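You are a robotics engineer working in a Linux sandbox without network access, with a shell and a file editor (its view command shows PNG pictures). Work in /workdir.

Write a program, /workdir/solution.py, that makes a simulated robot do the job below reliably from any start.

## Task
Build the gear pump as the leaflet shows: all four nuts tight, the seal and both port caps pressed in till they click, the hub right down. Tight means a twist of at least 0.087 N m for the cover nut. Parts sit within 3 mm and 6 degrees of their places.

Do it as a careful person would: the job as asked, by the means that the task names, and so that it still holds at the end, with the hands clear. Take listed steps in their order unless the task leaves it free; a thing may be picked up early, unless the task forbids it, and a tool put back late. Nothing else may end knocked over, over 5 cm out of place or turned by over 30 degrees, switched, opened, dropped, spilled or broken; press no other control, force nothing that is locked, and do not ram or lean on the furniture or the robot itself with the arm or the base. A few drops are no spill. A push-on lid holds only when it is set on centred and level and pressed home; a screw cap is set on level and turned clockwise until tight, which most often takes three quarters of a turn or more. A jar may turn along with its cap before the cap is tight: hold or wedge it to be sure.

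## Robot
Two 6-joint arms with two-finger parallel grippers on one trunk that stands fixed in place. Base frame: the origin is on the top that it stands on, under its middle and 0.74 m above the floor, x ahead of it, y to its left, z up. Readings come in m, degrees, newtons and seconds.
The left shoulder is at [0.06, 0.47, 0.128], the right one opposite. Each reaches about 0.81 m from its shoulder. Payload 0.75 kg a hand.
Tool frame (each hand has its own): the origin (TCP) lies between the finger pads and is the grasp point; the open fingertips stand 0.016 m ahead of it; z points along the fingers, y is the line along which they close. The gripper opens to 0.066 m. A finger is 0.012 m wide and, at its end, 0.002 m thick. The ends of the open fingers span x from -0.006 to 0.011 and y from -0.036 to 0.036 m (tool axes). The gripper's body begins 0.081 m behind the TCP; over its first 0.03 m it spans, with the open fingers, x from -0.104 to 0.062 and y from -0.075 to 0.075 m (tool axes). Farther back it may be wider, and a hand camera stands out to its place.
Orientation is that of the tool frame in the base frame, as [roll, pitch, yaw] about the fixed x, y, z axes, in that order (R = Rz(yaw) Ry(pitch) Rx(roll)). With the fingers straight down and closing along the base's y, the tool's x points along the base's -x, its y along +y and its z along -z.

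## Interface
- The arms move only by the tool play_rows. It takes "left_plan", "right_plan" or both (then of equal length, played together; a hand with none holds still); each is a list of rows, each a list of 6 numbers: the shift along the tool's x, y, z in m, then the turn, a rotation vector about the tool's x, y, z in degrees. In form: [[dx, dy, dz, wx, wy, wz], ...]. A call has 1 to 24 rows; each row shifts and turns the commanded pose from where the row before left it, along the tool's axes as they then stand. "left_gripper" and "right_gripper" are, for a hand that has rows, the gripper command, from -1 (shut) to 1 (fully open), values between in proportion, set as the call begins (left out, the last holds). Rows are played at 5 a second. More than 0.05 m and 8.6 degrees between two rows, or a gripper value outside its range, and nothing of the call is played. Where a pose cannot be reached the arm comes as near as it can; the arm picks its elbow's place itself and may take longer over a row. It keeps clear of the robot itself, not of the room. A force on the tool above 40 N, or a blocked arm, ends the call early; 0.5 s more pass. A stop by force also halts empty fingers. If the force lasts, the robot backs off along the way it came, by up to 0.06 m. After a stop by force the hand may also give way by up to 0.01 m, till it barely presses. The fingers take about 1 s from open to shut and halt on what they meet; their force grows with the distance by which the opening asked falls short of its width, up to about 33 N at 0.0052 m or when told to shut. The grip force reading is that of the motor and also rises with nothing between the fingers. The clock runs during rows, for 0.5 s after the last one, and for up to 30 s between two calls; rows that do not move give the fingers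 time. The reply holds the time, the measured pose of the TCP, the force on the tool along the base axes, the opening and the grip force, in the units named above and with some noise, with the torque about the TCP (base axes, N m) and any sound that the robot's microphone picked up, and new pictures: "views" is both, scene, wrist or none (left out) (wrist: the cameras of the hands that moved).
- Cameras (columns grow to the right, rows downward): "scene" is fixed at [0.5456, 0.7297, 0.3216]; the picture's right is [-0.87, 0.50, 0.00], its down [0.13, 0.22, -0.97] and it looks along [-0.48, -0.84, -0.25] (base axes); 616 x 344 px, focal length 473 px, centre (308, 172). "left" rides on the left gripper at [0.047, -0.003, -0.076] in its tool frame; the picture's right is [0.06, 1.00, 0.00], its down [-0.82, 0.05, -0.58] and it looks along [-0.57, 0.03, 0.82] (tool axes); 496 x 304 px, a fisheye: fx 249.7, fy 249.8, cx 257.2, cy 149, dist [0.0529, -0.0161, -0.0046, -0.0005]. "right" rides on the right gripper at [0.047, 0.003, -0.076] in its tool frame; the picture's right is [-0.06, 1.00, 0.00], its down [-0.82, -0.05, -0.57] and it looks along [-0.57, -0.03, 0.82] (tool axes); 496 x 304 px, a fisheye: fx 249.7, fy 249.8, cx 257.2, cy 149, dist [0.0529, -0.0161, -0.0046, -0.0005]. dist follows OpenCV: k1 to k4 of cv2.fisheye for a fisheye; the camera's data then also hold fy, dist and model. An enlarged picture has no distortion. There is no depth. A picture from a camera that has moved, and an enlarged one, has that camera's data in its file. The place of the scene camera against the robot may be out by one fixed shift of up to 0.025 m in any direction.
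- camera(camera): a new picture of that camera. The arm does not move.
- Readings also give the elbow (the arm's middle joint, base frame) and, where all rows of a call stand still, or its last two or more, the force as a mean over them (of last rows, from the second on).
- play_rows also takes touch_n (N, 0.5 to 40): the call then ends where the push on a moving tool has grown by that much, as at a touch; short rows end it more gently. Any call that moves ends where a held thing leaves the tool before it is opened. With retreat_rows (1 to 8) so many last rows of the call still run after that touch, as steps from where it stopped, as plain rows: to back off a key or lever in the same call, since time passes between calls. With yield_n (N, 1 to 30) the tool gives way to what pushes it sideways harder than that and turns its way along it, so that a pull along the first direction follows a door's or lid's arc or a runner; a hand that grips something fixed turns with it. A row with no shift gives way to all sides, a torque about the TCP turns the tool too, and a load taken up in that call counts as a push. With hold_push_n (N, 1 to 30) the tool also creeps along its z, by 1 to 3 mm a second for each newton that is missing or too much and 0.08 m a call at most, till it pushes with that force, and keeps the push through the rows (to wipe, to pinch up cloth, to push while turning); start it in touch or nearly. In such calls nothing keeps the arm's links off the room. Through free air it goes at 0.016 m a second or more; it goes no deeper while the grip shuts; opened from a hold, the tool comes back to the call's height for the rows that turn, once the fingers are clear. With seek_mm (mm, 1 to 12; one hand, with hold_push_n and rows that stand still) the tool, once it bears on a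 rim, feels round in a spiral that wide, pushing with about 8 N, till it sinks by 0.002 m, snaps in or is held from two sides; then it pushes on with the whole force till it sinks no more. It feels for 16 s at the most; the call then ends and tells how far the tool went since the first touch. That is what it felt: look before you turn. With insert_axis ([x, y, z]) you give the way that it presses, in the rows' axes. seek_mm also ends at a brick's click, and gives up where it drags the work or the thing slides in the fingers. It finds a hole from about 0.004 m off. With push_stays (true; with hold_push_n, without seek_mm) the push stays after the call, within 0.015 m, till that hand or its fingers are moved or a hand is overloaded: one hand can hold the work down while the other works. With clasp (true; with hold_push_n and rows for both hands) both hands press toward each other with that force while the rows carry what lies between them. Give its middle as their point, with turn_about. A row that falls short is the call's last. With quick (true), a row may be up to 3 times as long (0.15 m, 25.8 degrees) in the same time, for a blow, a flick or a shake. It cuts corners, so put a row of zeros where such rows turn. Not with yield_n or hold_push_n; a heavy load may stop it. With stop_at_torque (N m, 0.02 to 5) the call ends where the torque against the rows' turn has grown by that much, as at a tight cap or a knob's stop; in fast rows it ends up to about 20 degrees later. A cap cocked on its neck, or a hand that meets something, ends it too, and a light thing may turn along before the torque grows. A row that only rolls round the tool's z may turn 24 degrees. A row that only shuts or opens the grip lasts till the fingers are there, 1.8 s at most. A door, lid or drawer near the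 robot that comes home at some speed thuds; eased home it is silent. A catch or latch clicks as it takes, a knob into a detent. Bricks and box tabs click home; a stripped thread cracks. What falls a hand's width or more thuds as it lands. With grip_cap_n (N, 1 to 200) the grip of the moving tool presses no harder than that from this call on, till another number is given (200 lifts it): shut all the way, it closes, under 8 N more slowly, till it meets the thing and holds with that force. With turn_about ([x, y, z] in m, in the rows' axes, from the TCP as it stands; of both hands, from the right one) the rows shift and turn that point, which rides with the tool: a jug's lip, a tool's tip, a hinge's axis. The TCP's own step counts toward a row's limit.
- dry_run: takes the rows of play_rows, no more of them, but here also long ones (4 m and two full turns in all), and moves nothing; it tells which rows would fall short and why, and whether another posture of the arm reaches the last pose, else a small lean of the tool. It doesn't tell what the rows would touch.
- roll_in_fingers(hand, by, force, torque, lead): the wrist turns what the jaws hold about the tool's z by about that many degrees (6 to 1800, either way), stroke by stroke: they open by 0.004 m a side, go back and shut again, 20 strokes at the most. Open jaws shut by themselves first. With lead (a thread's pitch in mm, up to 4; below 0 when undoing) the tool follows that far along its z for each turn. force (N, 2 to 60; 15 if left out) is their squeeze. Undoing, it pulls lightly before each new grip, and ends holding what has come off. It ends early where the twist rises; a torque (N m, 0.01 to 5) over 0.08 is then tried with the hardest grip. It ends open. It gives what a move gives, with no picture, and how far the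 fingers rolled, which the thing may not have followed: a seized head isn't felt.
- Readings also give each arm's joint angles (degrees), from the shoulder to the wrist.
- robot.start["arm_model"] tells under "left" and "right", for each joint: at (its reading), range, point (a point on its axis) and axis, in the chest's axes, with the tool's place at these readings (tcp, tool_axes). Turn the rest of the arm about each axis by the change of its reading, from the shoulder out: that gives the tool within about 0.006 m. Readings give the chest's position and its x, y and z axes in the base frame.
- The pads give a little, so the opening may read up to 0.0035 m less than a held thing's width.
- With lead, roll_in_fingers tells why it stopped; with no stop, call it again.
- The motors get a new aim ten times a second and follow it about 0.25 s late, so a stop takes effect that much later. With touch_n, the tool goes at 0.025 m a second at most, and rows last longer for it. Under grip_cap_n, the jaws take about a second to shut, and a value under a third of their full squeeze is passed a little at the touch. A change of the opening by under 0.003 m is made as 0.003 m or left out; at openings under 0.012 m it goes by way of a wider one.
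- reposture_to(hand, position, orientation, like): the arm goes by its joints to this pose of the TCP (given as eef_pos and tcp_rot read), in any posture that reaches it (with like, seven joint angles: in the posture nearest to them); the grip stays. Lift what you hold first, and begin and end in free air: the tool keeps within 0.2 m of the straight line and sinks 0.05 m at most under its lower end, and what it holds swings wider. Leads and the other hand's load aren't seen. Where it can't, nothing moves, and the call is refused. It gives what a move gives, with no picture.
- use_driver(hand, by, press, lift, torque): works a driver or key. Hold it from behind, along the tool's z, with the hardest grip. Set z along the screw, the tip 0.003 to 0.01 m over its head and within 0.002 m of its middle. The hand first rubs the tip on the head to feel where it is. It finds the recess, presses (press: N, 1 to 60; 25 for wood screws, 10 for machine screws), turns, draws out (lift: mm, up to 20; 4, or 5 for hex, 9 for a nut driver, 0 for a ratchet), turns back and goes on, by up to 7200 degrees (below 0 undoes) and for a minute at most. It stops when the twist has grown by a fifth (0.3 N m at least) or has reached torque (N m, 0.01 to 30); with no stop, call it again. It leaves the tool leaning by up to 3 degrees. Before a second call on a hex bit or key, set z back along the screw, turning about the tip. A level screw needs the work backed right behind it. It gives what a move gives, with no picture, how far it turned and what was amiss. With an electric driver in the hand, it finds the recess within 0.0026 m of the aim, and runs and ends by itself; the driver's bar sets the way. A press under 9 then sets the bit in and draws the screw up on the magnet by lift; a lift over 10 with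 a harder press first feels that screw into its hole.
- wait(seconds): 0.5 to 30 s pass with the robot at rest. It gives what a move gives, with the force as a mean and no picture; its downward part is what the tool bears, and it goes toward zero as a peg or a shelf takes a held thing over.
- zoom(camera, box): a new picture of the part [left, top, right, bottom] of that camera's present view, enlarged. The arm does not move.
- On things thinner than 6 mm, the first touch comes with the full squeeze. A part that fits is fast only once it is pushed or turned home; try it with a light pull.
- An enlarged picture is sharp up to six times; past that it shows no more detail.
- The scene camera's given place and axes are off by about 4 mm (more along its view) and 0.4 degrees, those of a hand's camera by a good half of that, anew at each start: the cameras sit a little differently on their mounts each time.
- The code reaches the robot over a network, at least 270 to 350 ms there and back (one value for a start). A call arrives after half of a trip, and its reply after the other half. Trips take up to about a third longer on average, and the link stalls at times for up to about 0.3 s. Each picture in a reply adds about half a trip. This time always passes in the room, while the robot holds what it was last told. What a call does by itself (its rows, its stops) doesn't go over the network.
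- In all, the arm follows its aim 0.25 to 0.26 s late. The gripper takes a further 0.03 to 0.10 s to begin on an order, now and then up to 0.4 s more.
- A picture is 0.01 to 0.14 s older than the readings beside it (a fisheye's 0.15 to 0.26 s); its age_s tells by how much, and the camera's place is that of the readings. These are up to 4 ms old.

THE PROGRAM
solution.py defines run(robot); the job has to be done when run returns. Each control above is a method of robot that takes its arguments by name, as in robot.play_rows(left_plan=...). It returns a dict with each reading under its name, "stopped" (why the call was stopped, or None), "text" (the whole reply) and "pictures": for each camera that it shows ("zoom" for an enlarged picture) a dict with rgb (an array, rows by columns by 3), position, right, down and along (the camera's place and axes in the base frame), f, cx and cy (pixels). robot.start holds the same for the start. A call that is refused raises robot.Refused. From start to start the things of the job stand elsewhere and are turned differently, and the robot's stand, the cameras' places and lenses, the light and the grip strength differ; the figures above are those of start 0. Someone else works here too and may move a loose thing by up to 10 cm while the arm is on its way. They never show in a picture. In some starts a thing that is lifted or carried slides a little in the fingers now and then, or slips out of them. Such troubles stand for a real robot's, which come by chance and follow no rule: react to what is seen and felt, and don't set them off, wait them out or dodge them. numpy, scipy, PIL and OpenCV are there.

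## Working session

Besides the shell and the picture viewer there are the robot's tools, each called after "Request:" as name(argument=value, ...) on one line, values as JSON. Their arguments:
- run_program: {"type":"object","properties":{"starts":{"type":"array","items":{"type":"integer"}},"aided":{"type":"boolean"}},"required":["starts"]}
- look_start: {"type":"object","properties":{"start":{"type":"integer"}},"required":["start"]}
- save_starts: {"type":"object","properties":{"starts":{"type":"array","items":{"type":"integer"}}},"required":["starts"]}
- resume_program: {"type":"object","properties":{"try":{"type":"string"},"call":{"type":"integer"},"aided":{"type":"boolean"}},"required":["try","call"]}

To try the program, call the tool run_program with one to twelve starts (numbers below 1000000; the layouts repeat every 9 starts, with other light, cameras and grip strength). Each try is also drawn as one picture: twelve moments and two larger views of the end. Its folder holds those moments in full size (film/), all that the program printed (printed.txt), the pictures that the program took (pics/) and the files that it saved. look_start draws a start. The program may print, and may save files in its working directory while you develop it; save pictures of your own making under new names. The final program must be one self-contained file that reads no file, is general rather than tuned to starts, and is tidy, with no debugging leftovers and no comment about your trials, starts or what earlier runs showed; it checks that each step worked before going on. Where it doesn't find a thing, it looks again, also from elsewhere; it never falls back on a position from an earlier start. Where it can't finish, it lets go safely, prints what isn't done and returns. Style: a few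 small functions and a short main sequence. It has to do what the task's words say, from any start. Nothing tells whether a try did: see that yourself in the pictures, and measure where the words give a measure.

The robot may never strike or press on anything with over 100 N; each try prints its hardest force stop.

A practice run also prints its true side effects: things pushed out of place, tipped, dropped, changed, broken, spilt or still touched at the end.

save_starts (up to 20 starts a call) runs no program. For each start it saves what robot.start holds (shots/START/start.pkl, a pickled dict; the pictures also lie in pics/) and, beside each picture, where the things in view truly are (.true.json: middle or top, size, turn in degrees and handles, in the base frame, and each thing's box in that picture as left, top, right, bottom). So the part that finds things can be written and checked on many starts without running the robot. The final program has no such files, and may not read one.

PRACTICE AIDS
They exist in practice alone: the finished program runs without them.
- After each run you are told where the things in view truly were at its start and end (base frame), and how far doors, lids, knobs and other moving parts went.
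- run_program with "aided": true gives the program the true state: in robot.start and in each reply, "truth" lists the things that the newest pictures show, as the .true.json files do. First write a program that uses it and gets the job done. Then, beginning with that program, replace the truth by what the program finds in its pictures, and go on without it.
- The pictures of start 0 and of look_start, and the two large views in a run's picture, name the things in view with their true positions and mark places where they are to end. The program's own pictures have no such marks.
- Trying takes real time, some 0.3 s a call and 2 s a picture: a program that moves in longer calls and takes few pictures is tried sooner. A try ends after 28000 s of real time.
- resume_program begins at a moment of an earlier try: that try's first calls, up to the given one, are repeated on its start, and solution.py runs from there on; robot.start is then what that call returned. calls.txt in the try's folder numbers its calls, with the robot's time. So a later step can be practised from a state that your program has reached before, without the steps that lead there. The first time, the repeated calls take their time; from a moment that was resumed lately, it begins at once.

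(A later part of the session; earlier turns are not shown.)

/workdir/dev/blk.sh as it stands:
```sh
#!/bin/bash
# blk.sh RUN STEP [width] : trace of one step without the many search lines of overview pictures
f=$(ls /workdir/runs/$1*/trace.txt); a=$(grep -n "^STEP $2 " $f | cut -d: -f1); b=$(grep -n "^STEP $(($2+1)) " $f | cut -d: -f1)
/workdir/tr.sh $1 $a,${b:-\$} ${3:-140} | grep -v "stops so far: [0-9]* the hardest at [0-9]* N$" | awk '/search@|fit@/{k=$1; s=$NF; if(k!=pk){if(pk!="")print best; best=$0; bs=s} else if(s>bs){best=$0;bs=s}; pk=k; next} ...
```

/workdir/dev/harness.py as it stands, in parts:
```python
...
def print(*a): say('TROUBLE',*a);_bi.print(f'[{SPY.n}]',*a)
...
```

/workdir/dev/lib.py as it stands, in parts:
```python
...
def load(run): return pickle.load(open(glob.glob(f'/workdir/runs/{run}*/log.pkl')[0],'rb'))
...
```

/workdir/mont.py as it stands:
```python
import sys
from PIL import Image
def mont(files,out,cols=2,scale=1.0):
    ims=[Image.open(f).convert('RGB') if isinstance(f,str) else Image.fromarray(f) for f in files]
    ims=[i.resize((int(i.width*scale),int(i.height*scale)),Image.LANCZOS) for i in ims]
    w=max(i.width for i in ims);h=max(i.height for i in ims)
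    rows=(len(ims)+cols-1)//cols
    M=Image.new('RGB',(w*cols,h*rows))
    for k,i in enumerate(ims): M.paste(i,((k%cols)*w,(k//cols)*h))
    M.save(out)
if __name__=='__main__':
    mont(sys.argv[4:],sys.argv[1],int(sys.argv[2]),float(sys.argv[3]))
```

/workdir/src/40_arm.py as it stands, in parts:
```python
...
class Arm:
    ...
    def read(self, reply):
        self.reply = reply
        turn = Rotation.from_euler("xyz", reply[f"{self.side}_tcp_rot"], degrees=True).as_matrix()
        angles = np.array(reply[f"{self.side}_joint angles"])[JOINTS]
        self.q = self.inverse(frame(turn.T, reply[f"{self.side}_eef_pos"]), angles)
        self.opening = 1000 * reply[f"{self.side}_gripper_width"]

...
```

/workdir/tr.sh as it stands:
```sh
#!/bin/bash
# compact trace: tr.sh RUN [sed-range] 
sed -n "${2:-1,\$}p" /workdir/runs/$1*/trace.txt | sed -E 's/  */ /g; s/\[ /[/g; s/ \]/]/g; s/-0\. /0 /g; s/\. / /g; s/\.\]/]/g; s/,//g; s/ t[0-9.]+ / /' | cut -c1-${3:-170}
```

```bash
cd /workdir; dev/blk.sh 026_start102 2 | sed -n '14,48p'; dev/blk.sh 026_start102 2 | grep CHECK -B1
```

```text
 107 r ARR [163.2 -296.7 22.9] err [0.4 0.7 0.9] [0.3 -0.1 0.1] F [1.2 -0.7 2.9] w 66.0 
 108 look f418
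 search@108 PLATE [163 -299.7 16.5 0] d [-0.1 0 0.1 0 0 0.1] sup 0.96
 109 r mv [163 -296.7 13.6] err [-0.1 0.7 0.6] [0.3 -0.1 0.1] F [1.4 -0.2 2.0] w 66.0 
 110 grip 0.0 -> w 55.8 f 29.4 [162.8 -296.2 13.8]
 111 r mv [163 -296.7 38.6] err [-2 -2.5 -2.4] [-0.1 0.1 0.1] F [0.8 0.2 -4.9] w 55.8 
 PICK wear plate True
 112 r mv [108.7 18.2 103.9] err [0 -0.5 -2.7] [-0.4 -0.2 -0.1] F [0.1 1.6 1.0] w 55.8 
 113 look f370
 fit@113 PLATE [108.8 14.1 104.1 -0.2] d [0.1 -0.1 0.2 0 -0.1 -0.1] sup 0.9
 HAND [0.1 -0.1 0.2] [0.1 -0.1 -0.1]
 118 r ARR [108.6 18.3 93.9] err [0.6 0.6 -0.2] [-0.2 0.1 0.4] F [0.3 1.0 1.0] w 55.8 
 119 r mv [108.6 18.3 83.4] err [-0.1 0.4 0.4] [-0.1 0 -0.2] F [-0.3 0.2 0.1] w 55.8 
 120 r mv [108.6 18.3 71.4] err [0 0.5 1.1] [-0.1 0 -0.2] F [1.2 0.1 1.0] w 55.8 
 121 r mv [108.6 18.3 59.4] err [-0.2 0.4 1.1] [-0.1 0 -0.2] F [1.7 1.1 0.8] w 55.8 
 122 r mv [108.6 18.3 47.4] err [-0.3 0.4 0.6] [-0.1 0 -0.2] F [1.6 -0.5 1.2] w 55.8 
 123 r mv [108.6 18.3 35.4] err [-0.3 0.5 1.5] [-0.1 -0.1 -0.2] F [1.1 0.0 0.7] w 55.8 
 124 r mv [108.6 18.3 29.9] err [-0.1 0.5 0.9] [-0.1 -0.1 -0.2] F [2.0 1.1 0.9] w 55.8 
 LOWER True 4.9
 125 grip 64.0 -> w 63.8 f 0.1 [107.5 19.7 30.1]
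 126 r mv [108.6 18.3 114.7] err [-1.6 0.4 0.1] [-0.1 0 -0] F [1.1 -0.5 -3.7] w 63.8 
 127 r mv [108.7 4.7 115] err [-3.3 1.7 1] [0.2 0.2 0.1] F [0.9 9.7 1.0] w 63.8 
 128 look f619
 search@128 PLATE [108.3 14.1 31.2 0.1] d [-0.4 -0.6 -29.4 0 0.1 0] sup 0.81
CHECK wear plate least 0.38 [-0.4 -0.6 2.6 0 0.1 0]
 129 reach True 7 [108 17 28] q [84 32 79 1 67 -8]
 GRIP wear plate (270 0) clear 9.0 cpu 0.02
 130 r mv [108.4 17.1 59.8] err [-1 2 1.7] [0.2 0.1 -0.1] F [0.3 2.6 2.3] w 63.8 
 131 look f424
 search@131 PLATE [108.5 15.3 28.7 -0.1] d [0.9 1.2 -2.4 0.6 -17.2 -0.1] sup 0.58
 PICK wear plate False
 132 r mv [163 -330 220] err [-4 1.4 1.4] [0.6 0.1 0.5] F [0.2 2.8 1.5] w 63.8 
 133 look f400
 search@133 PLATE [151.1 -185.6 17.8 -0.9] d [0.5 -1.2 1.3 1.1 -33.4 -4.6] sup 0.96
 SPOT PLATE [163 -300] [[151.0 -186.0 18.0]] cpu 4.51
 search@128 PLATE [108.3 14.1 31.2 0.1] d [-0.4 -0.6 -29.4 0 0.1 0] sup 0.81
CHECK wear plate least 0.38 [-0.4 -0.6 2.6 0 0.1 0]
--
 search@188 PLATE [108.2 15.1 32.3 0.2] d [-0.5 0.3 -28.3 0.1 0 0.2] sup 0.85
CHECK wear plate least 0.38 [-0.5 0.3 3.7 0.1 0 0.2]
--
 search@214 PLATE [108.2 15.2 32.5 0.3] d [-0.5 0.5 -28.1 0.1 -0.1 0.3] sup 0.82
CHECK wear plate least 0.64 [-0.5 0.5 3.9 0.1 -0.1 0.3]
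--
 search@240 PLATE [108.3 14.1 33.7 0.4] d [-0.4 -0.6 -26.9 0.2 0 0.3] sup 0.82
CHECK wear plate least 0.64 [-0.4 -0.6 5.1 0.2 0 0.3]
--
 search@266 PLATE [108.4 15.1 32.4 0.3] d [-0.3 0.4 -28.3 0.1 0 0.2] sup 0.81
CHECK wear plate least 0.64 [-0.3 0.4 3.7 0.1 0 0.2]
```

```bash
cd /workdir/dev; cat > nuts.py <<'EOF'
from lib import *
import re
run=sys.argv[1];L=load(run);T=open(glob.glob(f'/workdir/runs/{run}*/trace.txt')[0]).read()
R={e['n']:e for e in L['log']}
def nuts(n):
    return sorted((round(t['centre'][0]*1000),round(t['centre'][1]*1000),t['yaw']) for t in R[n]['r'].get('truth',[]) if t['name']=='cover nut' and t['centre'][2]>.07)
for k in map(int,sys.argv[2:]):
    blk=T.split('\nSTEP ')[k+1];o=[]
    for l in blk.split('\n'):
        m=re.match(r'  (\d+) roll (\S+) turned (\d+) T (\S+) w (\S+)',l)
        if m and (int(m[3])>1900 or k<0): o.append(f'{m[2]}:{m[4]}/{m[5]}' if m[2]!='-180' else '|')
        m=re.match(r'  (\d+) grip 0.0 -> w (\S+) f (\S+)',l)
        if m and o: o.append(f'G{m[2]},{m[3]}')
        if l.startswith(('CHECK','NUTCHECK')): o.append('\n    ')
    print(k,' '.join(o))
    ns=[int(m) for m in re.findall(r'\n  (\d+) look',blk)];print('   truth',nuts(ns[-1]))
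blk=T.split('\nSTEP ')[17];ns=[int(m) for m in re.findall(r'\n  (\d+) look',blk)];print('after',nuts(ns[-1]))
EOF
python3 nuts.py 026_start101 12 13 15; python3 nuts.py 026_start105 13 15;
```

```text
12 180:0.06/9.0 | G9.0,33.1 30:0.07/9.0 30:0.09/9.0 30:0.05/9.0 30:0.02/9.0 30:0.05/9.0 30:0.05/9.0 | G9.0,32.8 30:0.07/9.0 30:0.15/9.0 10:0.06/9.0 30:0.11/9.0 30:0.12/9.0 10:0.13/9.0 10:0.12/9.0 10:0.19/9.0 10:0.16/9.4 -3:-0.11/9.0 
    
   truth [(133, 52, -138.0)]
13 30:0.06/9.0 G9.0,32.8 G9.0,32.8 G9.0,32.7 G9.0,33.3 G9.0,33.5 G9.0,32.4 G9.0,33.4 G9.0,33.2 G9.0,33.0 G9.0,32.9 G9.0,32.8 180:0.08/9.0 | G9.0,32.8 30:0.08/9.0 30:0.07/9.0 30:0.05/9.0 30:0.08/9.0 30:0.1/9.0 30:0.11/9.0 | G9.0,32.9 30:0.07/9.0 30:0.12/9.0 10:0.09/9.0 30:0.14/9.0 10:0.13/9.0 10:0.11/9.0 30:0.13/9.0 10:0.12/9.0 10:0.13/9.0 10:0.18/9.4 -3:-0.06/9.0 
    
   truth [(97, -22, -88.0), (133, 52, -136.0)]
15 31:0.04/9.0 G9.0,32.7 G9.0,32.9 G9.0,33.5 G9.0,32.6 G9.0,33.2 G9.0,33.0 G9.0,32.7 G9.0,33.2 G9.0,32.9 G9.0,33.1 G9.0,32.6 180:0.09/9.0 | G9.0,32.8 30:0.07/9.0 30:0.07/9.0 30:0.07/9.0 30:0.08/9.0 30:0.11/9.0 30:0.19/9.0 | G9.0,32.6 10:0.23/9.4 -3:-0.05/9.0 
     4:0.08/18.3 G9.7,32.9 4:0.21/9.7 4:0.19/10.1 4:0.19/10.1 4:0.2/10.1 4:0.06/10.5 4:0.1/10.1 4:0.07/10.1 4:0.04/10.1 
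     -3:-0.21/10.1 4:0.04/18.3 G9.4,33.3 4:0.22/9.7 
     -3:0.07/9.7 4:0.08/17.5 G9.4,32.4 4:0.18/9.4 4:0.17/9.4 4:0.17/9.4 4:0.21/9.4 4:0.19/9.4 4:0.25/9.4 
     -3:0.08/9.0 4:0.07/17.9 G9.0,32.7 4:0.2/9.4 4:0.23/9.4 
     -3:0.09/9.4
   truth [(97, -22, -84.0), (133, -22, 84.0), (133, 52, -132.0)]
after [(97, -22, -84.0), (133, -22, 81.0), (133, 52, -132.0)]
13 30:0.11/9.1 G9.1,28.3 G9.1,28.6 G9.1,28.3 G9.1,28.0 G9.1,27.8 G9.1,28.4 G9.2,28.2 G9.1,28.1 G9.1,28.4 G9.1,28.1 G9.2,27.9 180:0.06/9.2 | G9.1,28.0 30:0.06/9.1 30:0.07/9.1 30:0.1/9.1 30:0.09/9.1 30:0.12/9.1 10:0.13/9.1 10:0.2/9.2 10:0.27/9.6 -3:-0.04/9.3 
    
   truth [(97, -22, 41.0), (133, 52, 44.0)]
15 28:0.07/9.2 G9.1,27.8 G9.2,28.4 G9.2,28.1 G9.2,27.7 G9.1,28.4 G9.2,27.8 G9.2,28.3 G9.1,27.8 G9.1,27.7 G9.1,28.2 G9.2,28.1 180:0.05/9.2 | G9.1,27.8 30:0.05/9.1 30:0.05/9.1 30:0.06/9.1 30:0.05/9.1 30:0.08/9.1 30:0.24/9.3 -3:-0.01/9.2 
     4:0.05/17.6 G9.2,27.7 4:0.18/9.2 4:0.23/9.3 
     -3:-0.02/9.2 4:0.04/18.2 G15.4,28.0 4:0.05/15.7 4:0.06/15.8 4:0.08/15.5 4:0.13/15.9 4:0.13/15.9 4:0.17/15.7 4:0.09/15.4 4:0.19/15.4 
     -3:-0.12/15.2 4:0.05/18.2 G9.3,28.3 4:0.23/9.4 
     -3:-0.02/9.2 4:0.07/18.2 G9.3,28.2 4:0.17/9.2 4:0.23/9.5 
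     -3:0.03/9.3
   truth [(97, -22, 41.0), (133, -22, 97.0), (133, 52, 44.0)]
after [(97, -22, 41.0), (133, -22, 96.0), (133, 52, 37.0)]
```

```bash
cd /workdir/dev; python3 - <<'EOF'
import re,glob
for d in sorted(glob.glob('/workdir/runs/026*'))[:12]:
    B=open(d+'/trace.txt').read().split('\nSTEP ')
    for k in (12,13,14):
        if len(B)<=k+1: continue
        R=[(int(m[2]),float(m[3]),float(m[4]),float(m[5].split()[2])) for m in re.finditer(r'roll (\d+) turned (\d+) T (\S+) w (\S+) \[(.*)\]',B[k+1].split('CHECK')[0])]
        R=[r for r in R if r[0]>0]
        if k==14 and d[-1] not in '13': continue
        idle=sorted(r[1] for r in R if r[0]<=1980)[5]
        print(d[-3:],k,'idle',idle,'z',R[0][3],R[-1][3],' '.join(f'{r[0]-2000}:{round(100*(r[1]-idle))}' for r in R if r[0]>2050),'w',round(R[-1][2]-R[-4][2],1))
EOF
```

```text
100 12 idle 0.1 z 85.5 84.5 70:-3 100:1 130:2 160:1 190:2 220:4 230:0 260:-1 290:2 320:5 330:8 340:10 350:10 360:12 370:11 380:16 w 0.3
100 13 idle 0.08 z 88.1 85.7 380:0 60:3 90:2 120:3 150:18 w 0.3
101 12 idle 0.08 z 85.1 83.6 70:-3 100:-6 130:-3 160:-3 190:-1 220:7 230:-2 260:3 290:4 300:5 310:4 320:11 330:8 w 0.4
101 13 idle 0.06 z 87.5 83.8 330:0 70:-1 100:2 130:4 160:5 190:1 220:6 230:3 260:8 270:7 280:5 310:7 320:6 330:7 340:12 w 0.4
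101 14 idle 0.08 z 87.9 85.1 340:-7 70:3 100:0 130:1 160:9 170:18 w 0.4
103 12 idle 0.07 z 84.7 83.9 80:0 110:1 140:-1 160:-1 190:1 220:3 250:3 280:5 290:5 300:6 310:9 320:5 330:10 340:8 350:16 w 0.3
103 13 idle 0.09 z 89.2 83.6 350:-1 70:-1 100:0 130:1 160:-1 190:2 220:2 250:0 280:4 290:2 320:3 340:18 w 0.3
103 14 idle 0.08 z 89.0 84.3 340:-4 70:-1 100:2 130:0 160:10 170:15 w 0.3
104 12 idle 0.08 z 84.6 84.6 70:4 100:5 110:-1 140:3 160:2 190:5 200:1 230:4 260:4 290:8 300:6 310:7 320:9 330:6 340:10 350:8 360:10 370:13 380:23 w 0.3
104 13 idle 0.08 z 88.7 84.5 380:0 70:1 100:0 130:4 160:17 w 0.3
105 12 idle 0.07 z 84.3 83.9 60:1 90:-3 120:5 130:9 140:10 150:15 w 0.1
105 13 idle 0.07 z 88.6 85.3 150:4 70:3 100:2 130:5 140:6 150:13 160:20 w 0.5
106 12 idle 0.08 z 84.1 84.9 70:3 100:2 130:6 140:0 160:0 190:19 w 0.3
106 13 idle 0.09 z 88.1 85.4 190:-2 70:-3 100:1 130:6 140:13 150:14 160:19 w 0.1
107 12 idle 0.08 z 83.3 83.3 80:3 110:0 140:-3 160:-1 190:3 220:1 250:3 280:6 290:7 300:8 310:10 320:5 330:7 340:6 350:13 360:9 370:12 380:17 w 0.0
107 13 idle 0.09 z 89.5 84.0 380:-4 70:0 100:0 130:-2 160:0 190:-1 220:3 250:4 260:5 270:4 280:5 290:-2 320:13 w 0.7
108 12 idle 0.08 z 82.9 82.7 70:3 100:4 130:0 160:1 190:-3 220:0 250:8 260:2 290:2 320:1 340:7 350:8 360:10 370:16 w 0.2
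108 13 idle 0.07 z 87.7 83.4 370:1 70:-1 100:3 130:5 140:-3 160:2 190:1 220:5 230:4 260:7 270:7 280:7 290:7 300:6 310:7 320:5 330:8 340:6 350:22 w 0.5
109 12 idle 0.09 z 84.3 83.3 70:2 100:1 130:8 140:12 150:13 160:19 w 0.0
109 13 idle 0.09 z 89.3 82.8 160:-1 70:6 80:4 90:-1 120:8 130:8 140:9 150:15 w 0.0
111 12 idle 0.1 z 83.9 83.7 70:0 100:-1 130:5 140:10 150:19 w 0.0
111 13 idle 0.11 z 87.8 84.8 150:-3 70:0 100:3 110:3 120:3 130:8 140:10 150:11 160:13 170:10 w 0.7
111 14 idle 0.1 z 87.7 83.9 170:1 70:-3 100:-6 130:9 140:1 160:20 w 0.0
rt3 12 idle 0.08 z 83.4 83.2 70:0 100:0 130:5 140:2 160:2 190:5 200:4 230:5 240:0 270:6 280:0 310:1 340:22 w 0.4
rt3 13 idle 0.09 z 88.9 84.6 340:2 80:2 110:6 120:6 130:1 160:-1 190:4 200:4 210:2 240:0 270:3 300:0 330:10 340:8 350:19 w 0.4
rt3 14 idle 0.08 z 89.4 84.5 350:0 70:1 100:-1 130:2 160:10 170:16 w 0.4
```

```bash
cd /workdir/dev; python3 - <<'EOF'
from lib import *
for k in '100','101','103','105','108','109':
    L=load('026_start'+k);D={}
    for e in L['log']:
        for t in e.get('r',{}).get('truth',[]):
            if t['name'] in('cover nut','thick washer','front cover') and t['centre'][2]>.06 and t['centre'][2]<.087:
                D.setdefault((t['name'][-6:],round(t['centre'][0]*100/3.6),round(t['centre'][1]*20)),[]).append((round(t['centre'][2]*1000),*[round(z*1000) for z in t['foot_top_z']],t['tilt']))
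    print(k,{a:list(dict.fromkeys(b))[-2:] for a,b in D.items()})
EOF
```

```text
100 {(' cover', 3, 0): [(68, 57, 78, 0), (67, 57, 78, 0)], ('washer', 4, 1): [(80, 78, 81, 0), (79, 77, 80, 0)], ('washer', 3, 0): [(79, 78, 81, 0), (80, 78, 81, 0)], ('washer', 3, 1): [(79, 77, 81, 0), (79, 77, 80, 0)], ('washer', 4, 0): [(79, 78, 81, 0), (79, 77, 81, 0)], ('er nut', 4, 1): [(85, 81, 90, 0), (85, 80, 89, 0)], ('er nut', 3, 0): [(86, 81, 90, 180), (85, 81, 90, 180)], ('er nut', 3, 1): [(86, 81, 90, 0), (85, 81, 90, 0)], ('er nut', 4, 0): [(86, 81, 90, 0), (85, 81, 90, 0)]}
101 {(' cover', 3, 0): [(68, 57, 79, 1), (67, 57, 77, 0)], ('washer', 4, 1): [(79, 77, 80, 0), (79, 77, 80, 1)], ('washer', 3, 0): [(80, 78, 82, 1), (79, 77, 80, 0)], ('washer', 3, 1): [(79, 77, 81, 0), (79, 77, 80, 0)], ('washer', 4, 0): [(80, 78, 81, 1), (79, 77, 80, 0)], ('er nut', 4, 1): [(85, 80, 89, 0), (85, 80, 89, 1)], ('er nut', 3, 0): [(86, 81, 90, 1), (85, 80, 89, 0)], ('er nut', 4, 0): [(86, 81, 90, 0), (85, 81, 90, 0)]}
103 {(' cover', 3, 0): [(67, 57, 78, 0), (67, 57, 77, 0)], ('washer', 4, 1): [(79, 77, 81, 0), (79, 77, 80, 0)], ('washer', 3, 0): [(80, 78, 81, 0), (79, 77, 80, 0)], ('washer', 3, 1): [(79, 77, 81, 0), (79, 77, 80, 0)], ('washer', 4, 0): [(79, 77, 81, 0), (79, 77, 80, 0)], ('er nut', 4, 1): [(85, 81, 90, 0), (85, 80, 89, 0)], ('er nut', 3, 0): [(85, 81, 90, 0), (85, 80, 89, 0)], ('er nut', 3, 1): [(86, 81, 90, 0), (85, 81, 90, 0)], ('er nut', 4, 0): [(86, 81, 90, 0), (85, 81, 90, 0)]}
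105 {(' cover', 3, 0): [(68, 58, 79, 1), (68, 58, 78, 0)], ('washer', 4, 1): [(79, 78, 81, 0), (80, 78, 81, 0)], ('washer', 3, 0): [(84, 82, 86, 3), (79, 78, 81, 0)], ('washer', 3, 1): [(83, 81, 85, 3), (79, 78, 81, 0)], ('washer', 4, 0): [(82, 80, 84, 2), (79, 78, 81, 0)], ('er nut', 4, 1): [(86, 81, 90, 0), (85, 81, 90, 0)], ('er nut', 3, 0): [(86, 81, 90, 0), (85, 81, 90, 0)], ('er nut', 4, 0): [(86, 81, 90, 0), (85, 81, 90, 0)]}
108 {(' cover', 3, 0): [(67, 57, 78, 0), (67, 57, 77, 0)], ('washer', 4, 1): [(79, 77, 81, 0), (79, 77, 80, 0)], ('washer', 3, 0): [(80, 78, 81, 0), (79, 77, 80, 0)], ('washer', 3, 1): [(79, 77, 81, 0), (79, 77, 80, 0)], ('washer', 4, 0): [(79, 77, 81, 0), (79, 77, 80, 0)], ('er nut', 4, 1): [(85, 81, 90, 0), (85, 80, 89, 0)], ('er nut', 3, 0): [(85, 81, 90, 0), (85, 80, 89, 0)], ('er nut', 3, 1): [(86, 81, 90, 0), (85, 81, 90, 0)]}
109 {(' cover', 3, 0): [(70, 59, 80, 0), (68, 58, 78, 0)], ('washer', 4, 1): [(79, 78, 81, 0), (80, 78, 81, 0)], ('washer', 3, 0): [(79, 78, 81, 0), (80, 78, 81, 0)], ('washer', 3, 1): [(82, 80, 84, 1), (79, 78, 81, 0)], ('washer', 4, 0): [(79, 78, 81, 0), (80, 78, 81, 0)], ('er nut', 4, 1): [(86, 81, 90, 0), (85, 81, 90, 0)], ('er nut', 3, 0): [(86, 81, 90, 0), (85, 81, 90, 0)], ('er nut', 3, 1): [(86, 81, 90, 180), (85, 81, 90, 180)]}
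```

```bash
cd /workdir; dev/blk.sh 026_start103 19 | head -48 | cut -c1-130; grep -A0 "CHECK drive" runs/026_start103/trace.txt; cd dev; python3 - <<'EOF'
from lib import *
L=load('026_start103');o=[]
for e in L['log']:
    for t in e.get('r',{}).get('truth',[]):
        if t['name']=='drive gear' and (not o or o[-1][1]!=t['yaw']): o.append((e['n'],t['yaw']))
print(o,sorted(L['snaps']))
EOF
```

```text
STEP 19 hub t 1911.2
 889 r mv [300 -430 200] err [-8.3 2 -16.4] [0.2 1.8 0.1] F [-3.9 0.2 -3.2] w 65.6 
 890 l mv [140 330 220] err [1.9 5.4 0.4] [-0.1 0.4 0.3] F [1.6 0.2 -0.5] w 65.6 
 891 look f387
 search@891 HUB [36.6 283.6 0.6 0.5] d [0.2 0 0.1 0 0 -179.5] sup 0.81
 SPOT HUB [140 280] [[37.0 284.0 1.0]] cpu 6.77
 892 reach True 7 [39 282 5] q [96 -15 151 3 45 49]
 GRIP hub (135 0) clear 9.0 cpu 0.07
 894 l mv [38.7 281.5 47.4] err [-2.4 -4 4] [-0.5 0.2 0.2] F [0.7 -1.1 1.4] w 65.6 
 895 look f807
 search@895 HUB [34.8 284.2 1.2 0.4] d [1.8 -0.6 0.5 0 0 179.9] sup 0.92
 896 reach True 7 [35 281 5] q [98 -15 150 3 45 5]
 GRIP hub (90 0) clear 9.0 cpu 0.18
 897 l mv [34.8 281.2 40] err [-2.2 -3.7 2.8] [-0.5 0.1 -0.3] F [0.7 -1.4 2.3] w 41.6 
 900 l ARR [34.8 281.2 26] err [-0.5 -0.9 0.8] [0.1 -0.1 0.3] F [1.2 -0.6 2.7] w 41.6 
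 901 look f969
 search@901 HUB [35.3 284.6 1.2 0.3] d [0.5 0.5 0 0 -0.1 -0.1] sup 0.91
 902 l mv [35.4 281.6 5.2] err [-1.5 -1.8 0] [0.1 0.2 0] F [-1.3 -1.7 2.7] w 41.6 
 903 grip 0.0 -> w 28.4 f 32.1 [33.9 280.4 4.4]
 904 l mv [35.4 281.6 30.2] err [-0.8 1.7 -1.4] [0.3 0 0.4] F [0.7 1.6 -3.6] w 28.4 
 PICK hub True
 906 l mv [118 4.7 119.4] err [0.8 6.6 -3.8] [0.9 0.2 0.2] F [0.4 3.9 -0.2] w 28.4 
 907 look f694
 fit@907 HUB [123.1 11.4 111.8 -88.6] d [-0.1 0.1 -3 0.2 -0.1 0.3] sup 0.78
 HAND [-0.1 0.2 -0.3] [0.1 -0.1 0.5]
 911 l ARR [118 4.6 110] err [0.2 -0.1 0.7] [0 -0.1 -0.3] F [0.8 -0.4 1.8] w 28.4 
 912 l mv [118 4.6 99.5] err [0.4 -0.5 5.6] [-0.2 -0.3 0.2] F [1.1 -2.2 12.0] w 28.4 
 LOWER False 14.77
 913 l mv [118 4.6 114] err [-0.6 1.9 -3.3] [0.1 0 0.2] F [-0.8 0.7 -4.2] w 28.1 
 914 look f694
 fit@914 HUB [121.5 6.5 107.8 -88.7] d [0 -0.1 2.9 -0.1 -0.1 0.5] sup 0.81
 HAND [-0.1 -0.1 -0.5] [-0.1 0 -0.4]
 916 l ARR [119.1 4.7 109] err [0.2 -0.6 0.2] [-0.1 -0.1 0] F [1.3 -1.5 2.8] w 28.4 
 917 l mv [119.1 4.7 98.5] err [-0.4 -0.4 5.4] [-0.4 -0.2 -0.1] F [-0.5 1.1 9.9] w 28.6 
 LOWER False 14.65
 918 l mv [119.1 4.7 113] err [-1.3 1.3 -2.4] [0.3 0 -0.1] F [-0.2 0.9 -3.6] w 28.6 
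 919 look f694
 fit@919 HUB [122 6.1 107.9 -89.6] d [0 -0.1 0.5 -0.1 -0.1 -0] sup 0.8
 HAND [-0.1 -0.2 -0] [-0.2 0 -0.4]
 920 l ARR [117.2 4.7 109] err [-0.2 0.2 -0] [0 -0.1 -0] F [0.3 0.7 1.9] w 28.6 
 921 l mv [117.2 4.7 98.5] err [0.1 -1.2 6.6] [-0.5 -0.4 -0.2] F [1.7 -1.7 12.3] w 28.6 
 LOWER False 15.81
 922 l mv [117.2 4.7 113] err [-0.9 1.5 -3.5] [0.2 -0.1 -0] F [0.3 1.3 -3.8] w 28.6 
 923 look f694
 fit@923 HUB [120.4 6.2 106.7 -89.1] d [0 -0.1 0.5 -0.1 -0.1 0] sup 0.78
 HAND [-0.1 -0.1 -0.1] [-0.1 0 -0.4]
 925 l ARR [118.2 4.3 109] err [0.5 -0.3 -0.9] [-0.1 0 0.1] F [0.4 0.4 1.5] w 28.6 
 926 l mv [118.2 4.3 98.5] err [0.3 -0.6 5.4] [-0.5 -0.3 0] F [2.0 -1.8 12.9] w 28.6 
CHECK drive gear least 0.25 [ -1.2   0.1   0.8   0.1  -0.1 -90.4]
[(1, 90.0), (171, 89.0), (174, 90.0), (175, 89.0), (176, 90.0), (177, 89.0), (180, 90.0), (692, 89.0), (952, 88.0), (1051, 87.0), (1052, 88.0), (1055, 87.0), (1159, 86.0), (1160, 87.0), (1164, 86.0), (1245, 85.0), (1246, 86.0), (1251, 85.0), (1256, 86.0), (1260, 85.0)] [46, 72, 96, 125, 158, 187, 210, 237, 283, 305, 325, 348, 376, 476, 564, 651, 795, 826, 852, 887]
```

```bash
cd /workdir/dev; python3 - <<'EOF'
from lib import *
import itertools
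for k in '026_start103','026_start108','026_start100','026_start105','026_start109','026_start106':
    L=load(k);D={};S=sorted(L['snaps'])
    for e in L['log']:
        st=sum(e['n']>s for s in S)-1
        for t in e.get('r',{}).get('truth',[]):
            z=t['centre'][2]
            if t['name'] in('wear plate','gear case','front cover') and abs(t['centre'][0]-.115)<.003 and abs(t['centre'][1]-.015)<.003 and 7<=st<=16 and z<.069:
                D.setdefault(t['name'][-5:]+str(round(z*1000/12)),[]).append((st,'%d/%d/%d'%(*[round(z*1000) for z in t['foot_top_z']],t['tilt'])))
    print(k)
    for a,b in D.items(): print('  ',a,' '.join(f'{next(g)[0]}:{v}' for v,g in itertools.groupby(b,key=lambda x:x[1])))
    print('  heard',{e['r'].get('heard') for e in L['log'] if 'r' in e})
EOF
```

```text
026_start103
   plate3 7:30/34/0
   plate5 7:54/58/0 12:53/58/0 13:54/58/0 13:53/58/0 13:54/58/0 13:53/58/0 13:54/58/0 13:53/58/0 13:54/58/0
    case4 7:34/54/0
   cover6 7:58/79/1 7:58/78/0 12:57/78/0 13:58/78/0 13:57/78/0 13:58/78/0 13:57/78/0 13:58/78/0 13:57/78/0 13:57/77/0 14:58/78/0 14:57/77/0 14:58/78/0 14:57/77/0 14:58/78/0 14:57/77/0 14:58/78/0
  heard {None, 'snap'}
026_start108
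   plate3 7:30/34/0
   plate5 7:54/58/0 12:53/58/0 13:54/58/0 13:53/58/0 13:54/58/0 13:53/58/0 13:54/58/0 13:53/58/0 13:54/58/0 16:53/57/0 16:54/58/0
    case4 7:34/54/0
   cover6 7:58/78/0 12:57/78/0 13:58/78/0 13:57/78/0 13:58/78/0 13:57/78/0 13:58/78/0 13:57/78/0 13:57/77/0 14:58/78/0 14:57/77/0 14:58/78/0 14:57/77/0 14:58/78/0 14:57/77/0 14:58/78/0 14:57/77/0 14:58/78/0 16:57/77/0 16:58/78/0
  heard {None, 'snap', 'pop'}
026_start100
   plate3 7:30/34/0
   plate5 7:54/58/0 12:53/58/0 13:54/58/0 13:53/58/0 13:54/58/0 13:53/58/0 13:54/58/0
    case4 7:34/54/0
   cover6 7:58/79/0 7:58/78/0 12:57/78/0 13:58/78/0 13:57/78/0 13:58/78/0 13:57/78/0 13:58/78/0
  heard {None, 'snap'}
026_start105
   plate3 7:30/34/0
   plate5 7:54/58/0
    case4 7:34/54/0
   cover6 7:58/79/1 7:58/78/0
  heard {None, 'snap'}
026_start109
   plate3 7:30/34/0
   plate5 7:54/58/0
    case4 7:34/54/0
   cover6 7:58/78/0
  heard {None, 'snap'}
026_start106
   plate3 7:30/34/0
   plate5 7:54/58/0
    case4 7:34/54/0
   cover6 7:58/79/0 7:58/78/0
  heard {None, 'snap'}
```

```bash
cd /workdir; ls; wc -l src/*; cat src/00_head* src/40_arm*
```

```text
__pycache__
build.sh
dev
mont.py
pics
runs
shots
solution.py
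src
start0
tr.sh
   64 src/00_head.py
   73 src/10_shape.py
   96 src/20_parts.py
  153 src/30_view.py
  257 src/40_arm.py
   74 src/50_survey.py
  233 src/60_pick.py
  155 src/70_fit.py
  103 src/80_job.py
 1208 total
"""Builds the gear pump. Lengths are in mm, angles in degrees, poses are 4 x 4 matrices."""
from dataclasses import dataclass, field

import cv2
import numpy as np
from numpy.linalg import inv, norm
from scipy.spatial import ConvexHull
from scipy.spatial.transform import Rotation


class Trouble(Exception):
    """A step did not work out."""


# ---------------------------------------------------------------- geometry

def pose(x=0.0, y=0.0, z=0.0, wx=0.0, wy=0.0, wz=0.0):
    """A shift and a rotation vector as a pose."""
    matrix = np.eye(4)
    matrix[:3, :3] = cv2.Rodrigues(np.radians([wx, wy, wz]))[0]
    matrix[:3, 3] = x, y, z
    return matrix


def unpose(matrix):
    return np.r_[matrix[:3, 3], Rotation.from_matrix(matrix[:3, :3]).as_rotvec(degrees=True)]


def frame(axes, origin):
    """The pose with these (rounded) axes and this origin, which is given in metres."""
    u, _, v = np.linalg.svd(np.array(axes, float).T)
    matrix = pose(*np.multiply(origin, 1000))
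    matrix[:3, :3] = u @ v
    return matrix


def apply(matrix, points):
    return np.asarray(points, float) @ matrix[:3, :3].T + matrix[:3, 3]


def yaw(matrix):
    return np.degrees(np.arctan2(matrix[1, 0], matrix[0, 0]))


def wrap(angle, period=360):
    return (angle + period / 2) % period - period / 2


def polar(radius, angle):
    return np.stack([radius * np.cos(np.radians(angle)), radius * np.sin(np.radians(angle))], -1)


def level(matrix):
    return pose(*matrix[:3, 3], wz=yaw(matrix))


def variants(place, turns=(0,), rises=(0,)):
    return [pose(z=rise) @ place @ pose(wz=turn) for turn in turns for rise in rises]


def first(items):
    return items[0]


# ---------------------------------------------------------------- moving

SAFE_Z = 120.0
STIFFNESS = np.array([0.75, 5.3, 4.3, 0.2, 1.2, 0.2])
LAG = np.array([[-0.3, -1.7, -0.9, 0.1, 0.0, -0.3], [0.3, -0.35, -0.3, 0.1, 0.0, 0.35]])
RUN_UP = np.array([0.6, 0.8, 1.0, 0.0, -1.8, 1.5])
JOINTS = [0, 1, 3, 4, 5, 6]


def downward(x, y, z, azimuth, lean=0):
    """The tool pointing down with its fingertips at that point, its x axis at that azimuth, and leaning that way."""
    return pose(x, y, z, wz=azimuth) @ pose(wy=lean) @ pose(z=TIP, wx=180)


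def rows_between(tools):
    return [(unpose(inv(a) @ b) / [1000, 1000, 1000, 1, 1, 1]).tolist() for a, b in zip(tools, tools[1:])]


class Arm:
    """One arm. Its readings are corrected by a calibration, and its commands allow for the joints' lag."""

    def __init__(self, robot, side):
        self.robot, self.side = robot, side
        self.sign = 1 if side == "left" else -1
        self.facing = 90 * self.sign
        start = robot.start
        model, chest = start["arm_model"][side], frame(start["chest axes"], start["chest position"])
        self.q = self.goal = self.aim = self.rest = np.array(model["at"])[JOINTS]
        self.limits = np.array(model["range"])[JOINTS]
        self.pivots = apply(chest, np.array(model["point"])[JOINTS] * 1000)
        self.axes = np.array(model["axis"])[JOINTS] @ chest[:3, :3].T
        self.axes /= norm(self.axes, axis=1)[:, None]
        self.rest_tool = chest @ frame(model["tool_axes"], model["tcp"])
        self.lens = {key: value for key, value in start["pictures"][side].items() if key != "rgb"}
        camera = frame([self.lens[axis] for axis in ("right", "down", "along")], self.lens["position"])
        self.given_mount = self.mount = inv(self.rest_tool) @ camera
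        self.offset, self.lift = np.zeros(6), 0.0
        self.way, self.trim = np.full(6, 0.5), np.zeros(6)
        self.sightings, self.places = [], {}
        self.command, self.clicked, self.turned = 1.0, False, 0
        self.part = self.held = self.last_seen = None
        self.read(start)

    def forward(self, q):
        """The tool's pose at these joint angles, and its change with each of them."""
        chain, axes, pivots = np.eye(4), [], []
        for axis, pivot, angle in zip(self.axes, self.pivots, q - self.rest):
            axes.append(chain[:3, :3] @ axis)
            pivots.append(apply(chain, pivot))
            chain = chain @ pose(*pivot, *axis * angle) @ pose(*-pivot)
        tool = chain @ self.rest_tool
        return tool, np.vstack([np.radians(np.cross(axes, tool[:3, 3] - pivots)).T, np.transpose(axes)])

    def inverse(self, tool, q):
        q = np.array(q, float)
        for _ in range(40):
            now, slopes = self.forward(q)
            step = np.linalg.lstsq(slopes, np.r_[tool[:3, 3] - now[:3, 3], unpose(tool @ inv(now))[3:]], rcond=1e-4)[0]
            q += step / max(1, abs(step).max() / 25)
            if abs(step).max() < 1e-3:
                break
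        q[5] = wrap(q[5])
        return q

    def joints_for(self, tool):
        return self.inverse(pose(z=-self.lift) @ tool, self.q + self.offset) - self.offset

    def true_pose(self, q):
        return pose(z=self.lift) @ self.forward(q + self.offset)[0]

    @property
    def tool(self):
        return self.true_pose(self.q)

    def lag(self, q):
        """How far the command has to lead each joint, going the way it last went."""
        reach = norm((self.forward(q)[0][:3, 3] - self.pivots[1])[:2])
        return (LAG[0] + self.way * (LAG[1] - LAG[0])) * [1, reach / 490, 1, 1, 1, 1] + self.trim

    def read(self, reply):
        self.reply = reply
        turn = Rotation.from_euler("xyz", reply[f"{self.side}_tcp_rot"], degrees=True).as_matrix()
        angles = np.array(reply[f"{self.side}_joint angles"])[JOINTS]
        self.q = self.inverse(frame(turn.T, reply[f"{self.side}_eef_pos"]), angles)
        self.opening = 1000 * reply[f"{self.side}_gripper_width"]

    def resync(self):
        """Makes the robot's own command a known one again, where the tool now is."""
        self.goal, self.way = self.q, np.full(6, 0.5)
        self.aim = self.q + self.lag(self.q)
        tool = self.forward(self.aim)[0]
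        try:
            self.read(self.robot.reposture_to(
                hand=self.side, position=(tool[:3, 3] / 1000).tolist(), like=np.insert(self.aim, 2, 0).tolist(),
                orientation=Rotation.from_matrix(tool[:3, :3]).as_euler("xyz", degrees=True).tolist()))
        except self.robot.Refused:
            self.aim = self.q

    def send(self, rows, opening=None, **options):
        if opening is not None:
            self.command = float(np.clip(2 * opening / OPEN - 1, -1, 1))
        self.read(self.robot.play_rows(**{f"{self.side}_plan": rows, f"{self.side}_gripper": self.command}, **options))
        self.clicked |= "snap" in self.reply.get("heard", "")
        reason = self.reply["stopped"] or "out of reach" in self.reply["text"] and "out of reach"
        if reason or self.lost():
            self.resync()
            if self.lost():
                reason, self.last_seen, self.part = f"the {self.part.name} slipped out", self.tool @ self.held, None
            raise Trouble(f"the {self.side} arm had to stop: {reason}")

    def lost(self):
        return self.part is not None and self.opening < self.part.width - 4.5

    def play(self, aims, opening=None):
        """Plays one row to each of these commanded joint angles."""
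        for start in range(0, len(aims), 24):
            self.send(rows_between([self.forward(q)[0] for q in [self.aim, *aims[start:start + 24]]]), opening)
            self.aim = aims[start:start + 24][-1]

    def grip(self, opening, force=200):
        self.send([[0] * 6], opening, grip_cap_n=force)

    def roll(self, by):
        """Turns the last joint alone, clockwise as seen from behind the hand."""
        count = int(np.ceil(abs(by) / 23))
        self.send([[0, 0, 0, 0, 0, by / count]] * count + [[0] * 6])
        change = np.r_[np.zeros(5), by * np.sign(self.axes[5] @ self.rest_tool[:3, 2])]
        self.aim, self.goal = self.aim + change, self.goal + change

    def course(self, end, pace):
        """The commands that take the tool on a straight line to these joint angles, easing in and out."""
        start, self.goal = self.goal, end
        self.way = np.where(abs(end - start) > 0.15, end > start, self.way)
        a, b = self.forward(start)[0], self.forward(end)[0]
        turn = max(norm(unpose(inv(a) @ b)[3:]), abs(end[5] - start[5]) + abs(end[0] - start[0]))
        count = int(np.ceil(1.35 * max(norm(b[:3, 3] - a[:3, 3]) / pace, turn / 8))) + 1
        time = np.arange(1, count + 1) / count
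        aims = []
        for share in time - 0.3 * np.sin(2 * np.pi * time) / (2 * np.pi):
            q = start + share * (end - start)
            tool = self.forward(q)[0]
            tool[:3, 3] = a[:3, 3] + share * (b[:3, 3] - a[:3, 3])
            q = self.inverse(tool, q)
            aims.append(q + self.lag(q))
        return aims

    def move(self, *tools, pace=30.0, push=0.0, opening=None):
        """Goes through these poses at pace mm a row, and at the last presses down with push newtons."""
        aims = [aim for tool in tools for aim in self.course(self.joints_for(tool), pace)]
        give = np.degrees(self.forward(self.goal)[1][2]) / 1000 / STIFFNESS
        aims += [aims[-1] - force * give for force in np.linspace(0, push, 1 + int(push / 3))]
        self.play(aims, opening)

    def miss(self, tool):
        """How far the fingertips, or the foot of what they hold, are from their place at this pose."""
        return apply(self.tool - tool, self.held[:3, 3] if self.part else (0, 0, TIP))

    def placing(self, seat, height=0.0):
        """The tool's pose that puts the held part that high above the seat."""
        return seat @ pose(z=height) @ inv(self.held)

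    def height_over(self, seat):
        return (inv(seat) @ self.tool @ self.held)[2, 3]

    def arrive(self, tool, tolerance=0.7):
        """Comes down to the pose with every joint moving the same way each time, till it is met closely."""
        goal = self.joints_for(tool)
        for attempt in range(6):
            aims = self.course(goal - RUN_UP, 15) + self.course(goal, 2.5)
            self.play(aims + aims[-1:])
            if norm(self.miss(tool) * (1, 1, 0.5)) < tolerance * (1 + attempt / 5):
                break
            self.trim += 0.6 * (goal - self.q).clip(-0.8, 0.8)

    def route(self, tool):
        """The poses that lead up, across in front of the trunk and down to that one."""
        height = SAFE_Z + (max(self.held[2, 3], TIP) if self.part else TIP)
        here, there = [pose(z=max(height - end[2, 3], 0)) @ end for end in (self.tool, tool)]
        stops = [here] if here[2, 3] > self.tool[2, 3] + 1 else []
        back, front = sorted((here, there), key=lambda end: end[0, 3])
        if back[0, 3] < 100 and front[0, 3] - back[0, 3] > 40:
            stops.append(pose(x=0.8 * (front[0, 3] - back[0, 3])) @ back)
        if there[2, 3] > tool[2, 3] + 1:
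            stops.append(there)
        return [*stops, tool]

    def travel(self, tool, opening=None):
        self.move(*self.route(tool), opening=opening)

    def reaches(self, tools, room):
        """Whether the arm gets through these poses, with that much room round the last, without meeting the robot."""
        tools = [*tools, *(pose(x, y) @ tools[-1] for x, y in four(room, room))]
        aims = np.array([self.joints_for(tool) for tool in tools])
        if (aims < self.limits[:, 0] + 4).any() or (aims > self.limits[:, 1] - 4).any() or (aims[:, 4] < 12).any():
            return False
        rows = rows_between([self.forward(q)[0] for q in [self.aim, *aims]])
        return "short" not in self.robot.dry_run(**{f"{self.side}_plan": rows})["text"]

    def bench(self, x, y):
        """The bench's height there, going by the nearest fixed thing."""
        shape = min(self.places, key=lambda shape: norm(self.places[shape][:2, 3] - (x, y)))
        return self.places[shape][2, 3] - (FIXTURE_Z if shape is FIXTURE else 0)

    def look(self, place, radius, screens=()):
        """An enlarged picture of what lies within radius mm of that place."""
        seen = inv(self.tool @ self.mount) @ place[:, 3]
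        half = min(radius / seen[2], 0.7)
        corners = np.array([seen[:2] / seen[2] + np.multiply(side, half) for side in four(1, 1)])
        lens = self.lens
        matrix = np.array([[lens["f"], 0, lens["cx"]], [0, lens["fy"], lens["cy"]], [0, 0, 1]])
        pixels = cv2.fisheye.distortPoints(corners[None], matrix, np.array(lens["dist"], float))[0]
        low, high = np.sort(pixels, 0)[1].clip(0, (470, 280)), np.sort(pixels, 0)[2].clip(24, (496, 304))
        picture = self.robot.zoom(camera=self.side, box=[int(v) for v in (*low, *high)])["pictures"]["zoom"]
        return self.update(View(picture, self.q, fingers(self.opening)[1], screens))

    def update(self, view):
        """Places a view's camera by the present calibration."""
        view.tool = self.true_pose(view.q)
        view.camera = view.tool @ self.mount
        return view

    def note(self, view, shape, place, information):
        """Keeps a sighting of a fixed thing (of the fingers, if the shape is None) and calibrates anew."""
        variance = inv(information + 1e-4 * np.eye(6)) + np.diag(np.square([0.15, 0.15, 0.2, 0.12, 0.12, 0.08]))
        self.sightings.append((view.q, shape, inv(view.camera) @ place, np.linalg.cholesky(inv(variance)).T))
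        if shape:
            self.places.setdefault(shape, level(place))
        self.calibrate()

    def calibrate(self):
        """Finds the joints' offsets, the camera's mount and the fixed things' places that explain all sightings."""
        things = list(self.places)
        heights = [FIXTURE_Z if shape is FIXTURE else 0 for shape in things]

        def misfit(x):
            self.offset, self.mount, self.lift = x[:6], self.given_mount @ pose(*x[6:12]), x[12]
            spots = x[13:].reshape(-1, 4)
            self.places = {shape: pose(*spot[:3], wz=spot[3]) for shape, spot in zip(things, spots)}
            rows = [x[:13] / np.repeat([3, 2.5, 0.3, 4], [6, 3, 3, 1]), (spots[:, 2] - heights) / 2.5]
            for q, shape, seen, weight in self.sightings:
                expected = inv(self.true_pose(q)) @ self.places[shape] if shape else np.eye(4)
                rows.append(weight @ unpose(inv(self.mount @ seen) @ expected))
            return np.concatenate(rows)

        guess = [self.offset, unpose(inv(self.given_mount) @ self.mount), [self.lift]]
        x = np.concatenate(guess + [[*place[:3, 3], yaw(place)] for place in self.places.values()])
        for _ in range(2):
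            rest = misfit(x)
            slopes = np.stack([misfit(x + step) - rest for step in 0.01 * np.eye(len(x))], 1) / 0.01
            step = np.zeros(len(x))
            for robust in (0, 0.25, 0.25, 0.25):
                weighted = slopes.T / np.sqrt(1 + robust * (rest + slopes @ step) ** 2)
                step = -np.linalg.solve(weighted @ slopes, weighted @ rest)
            x = x + step
        self.misfit = misfit(x)
```

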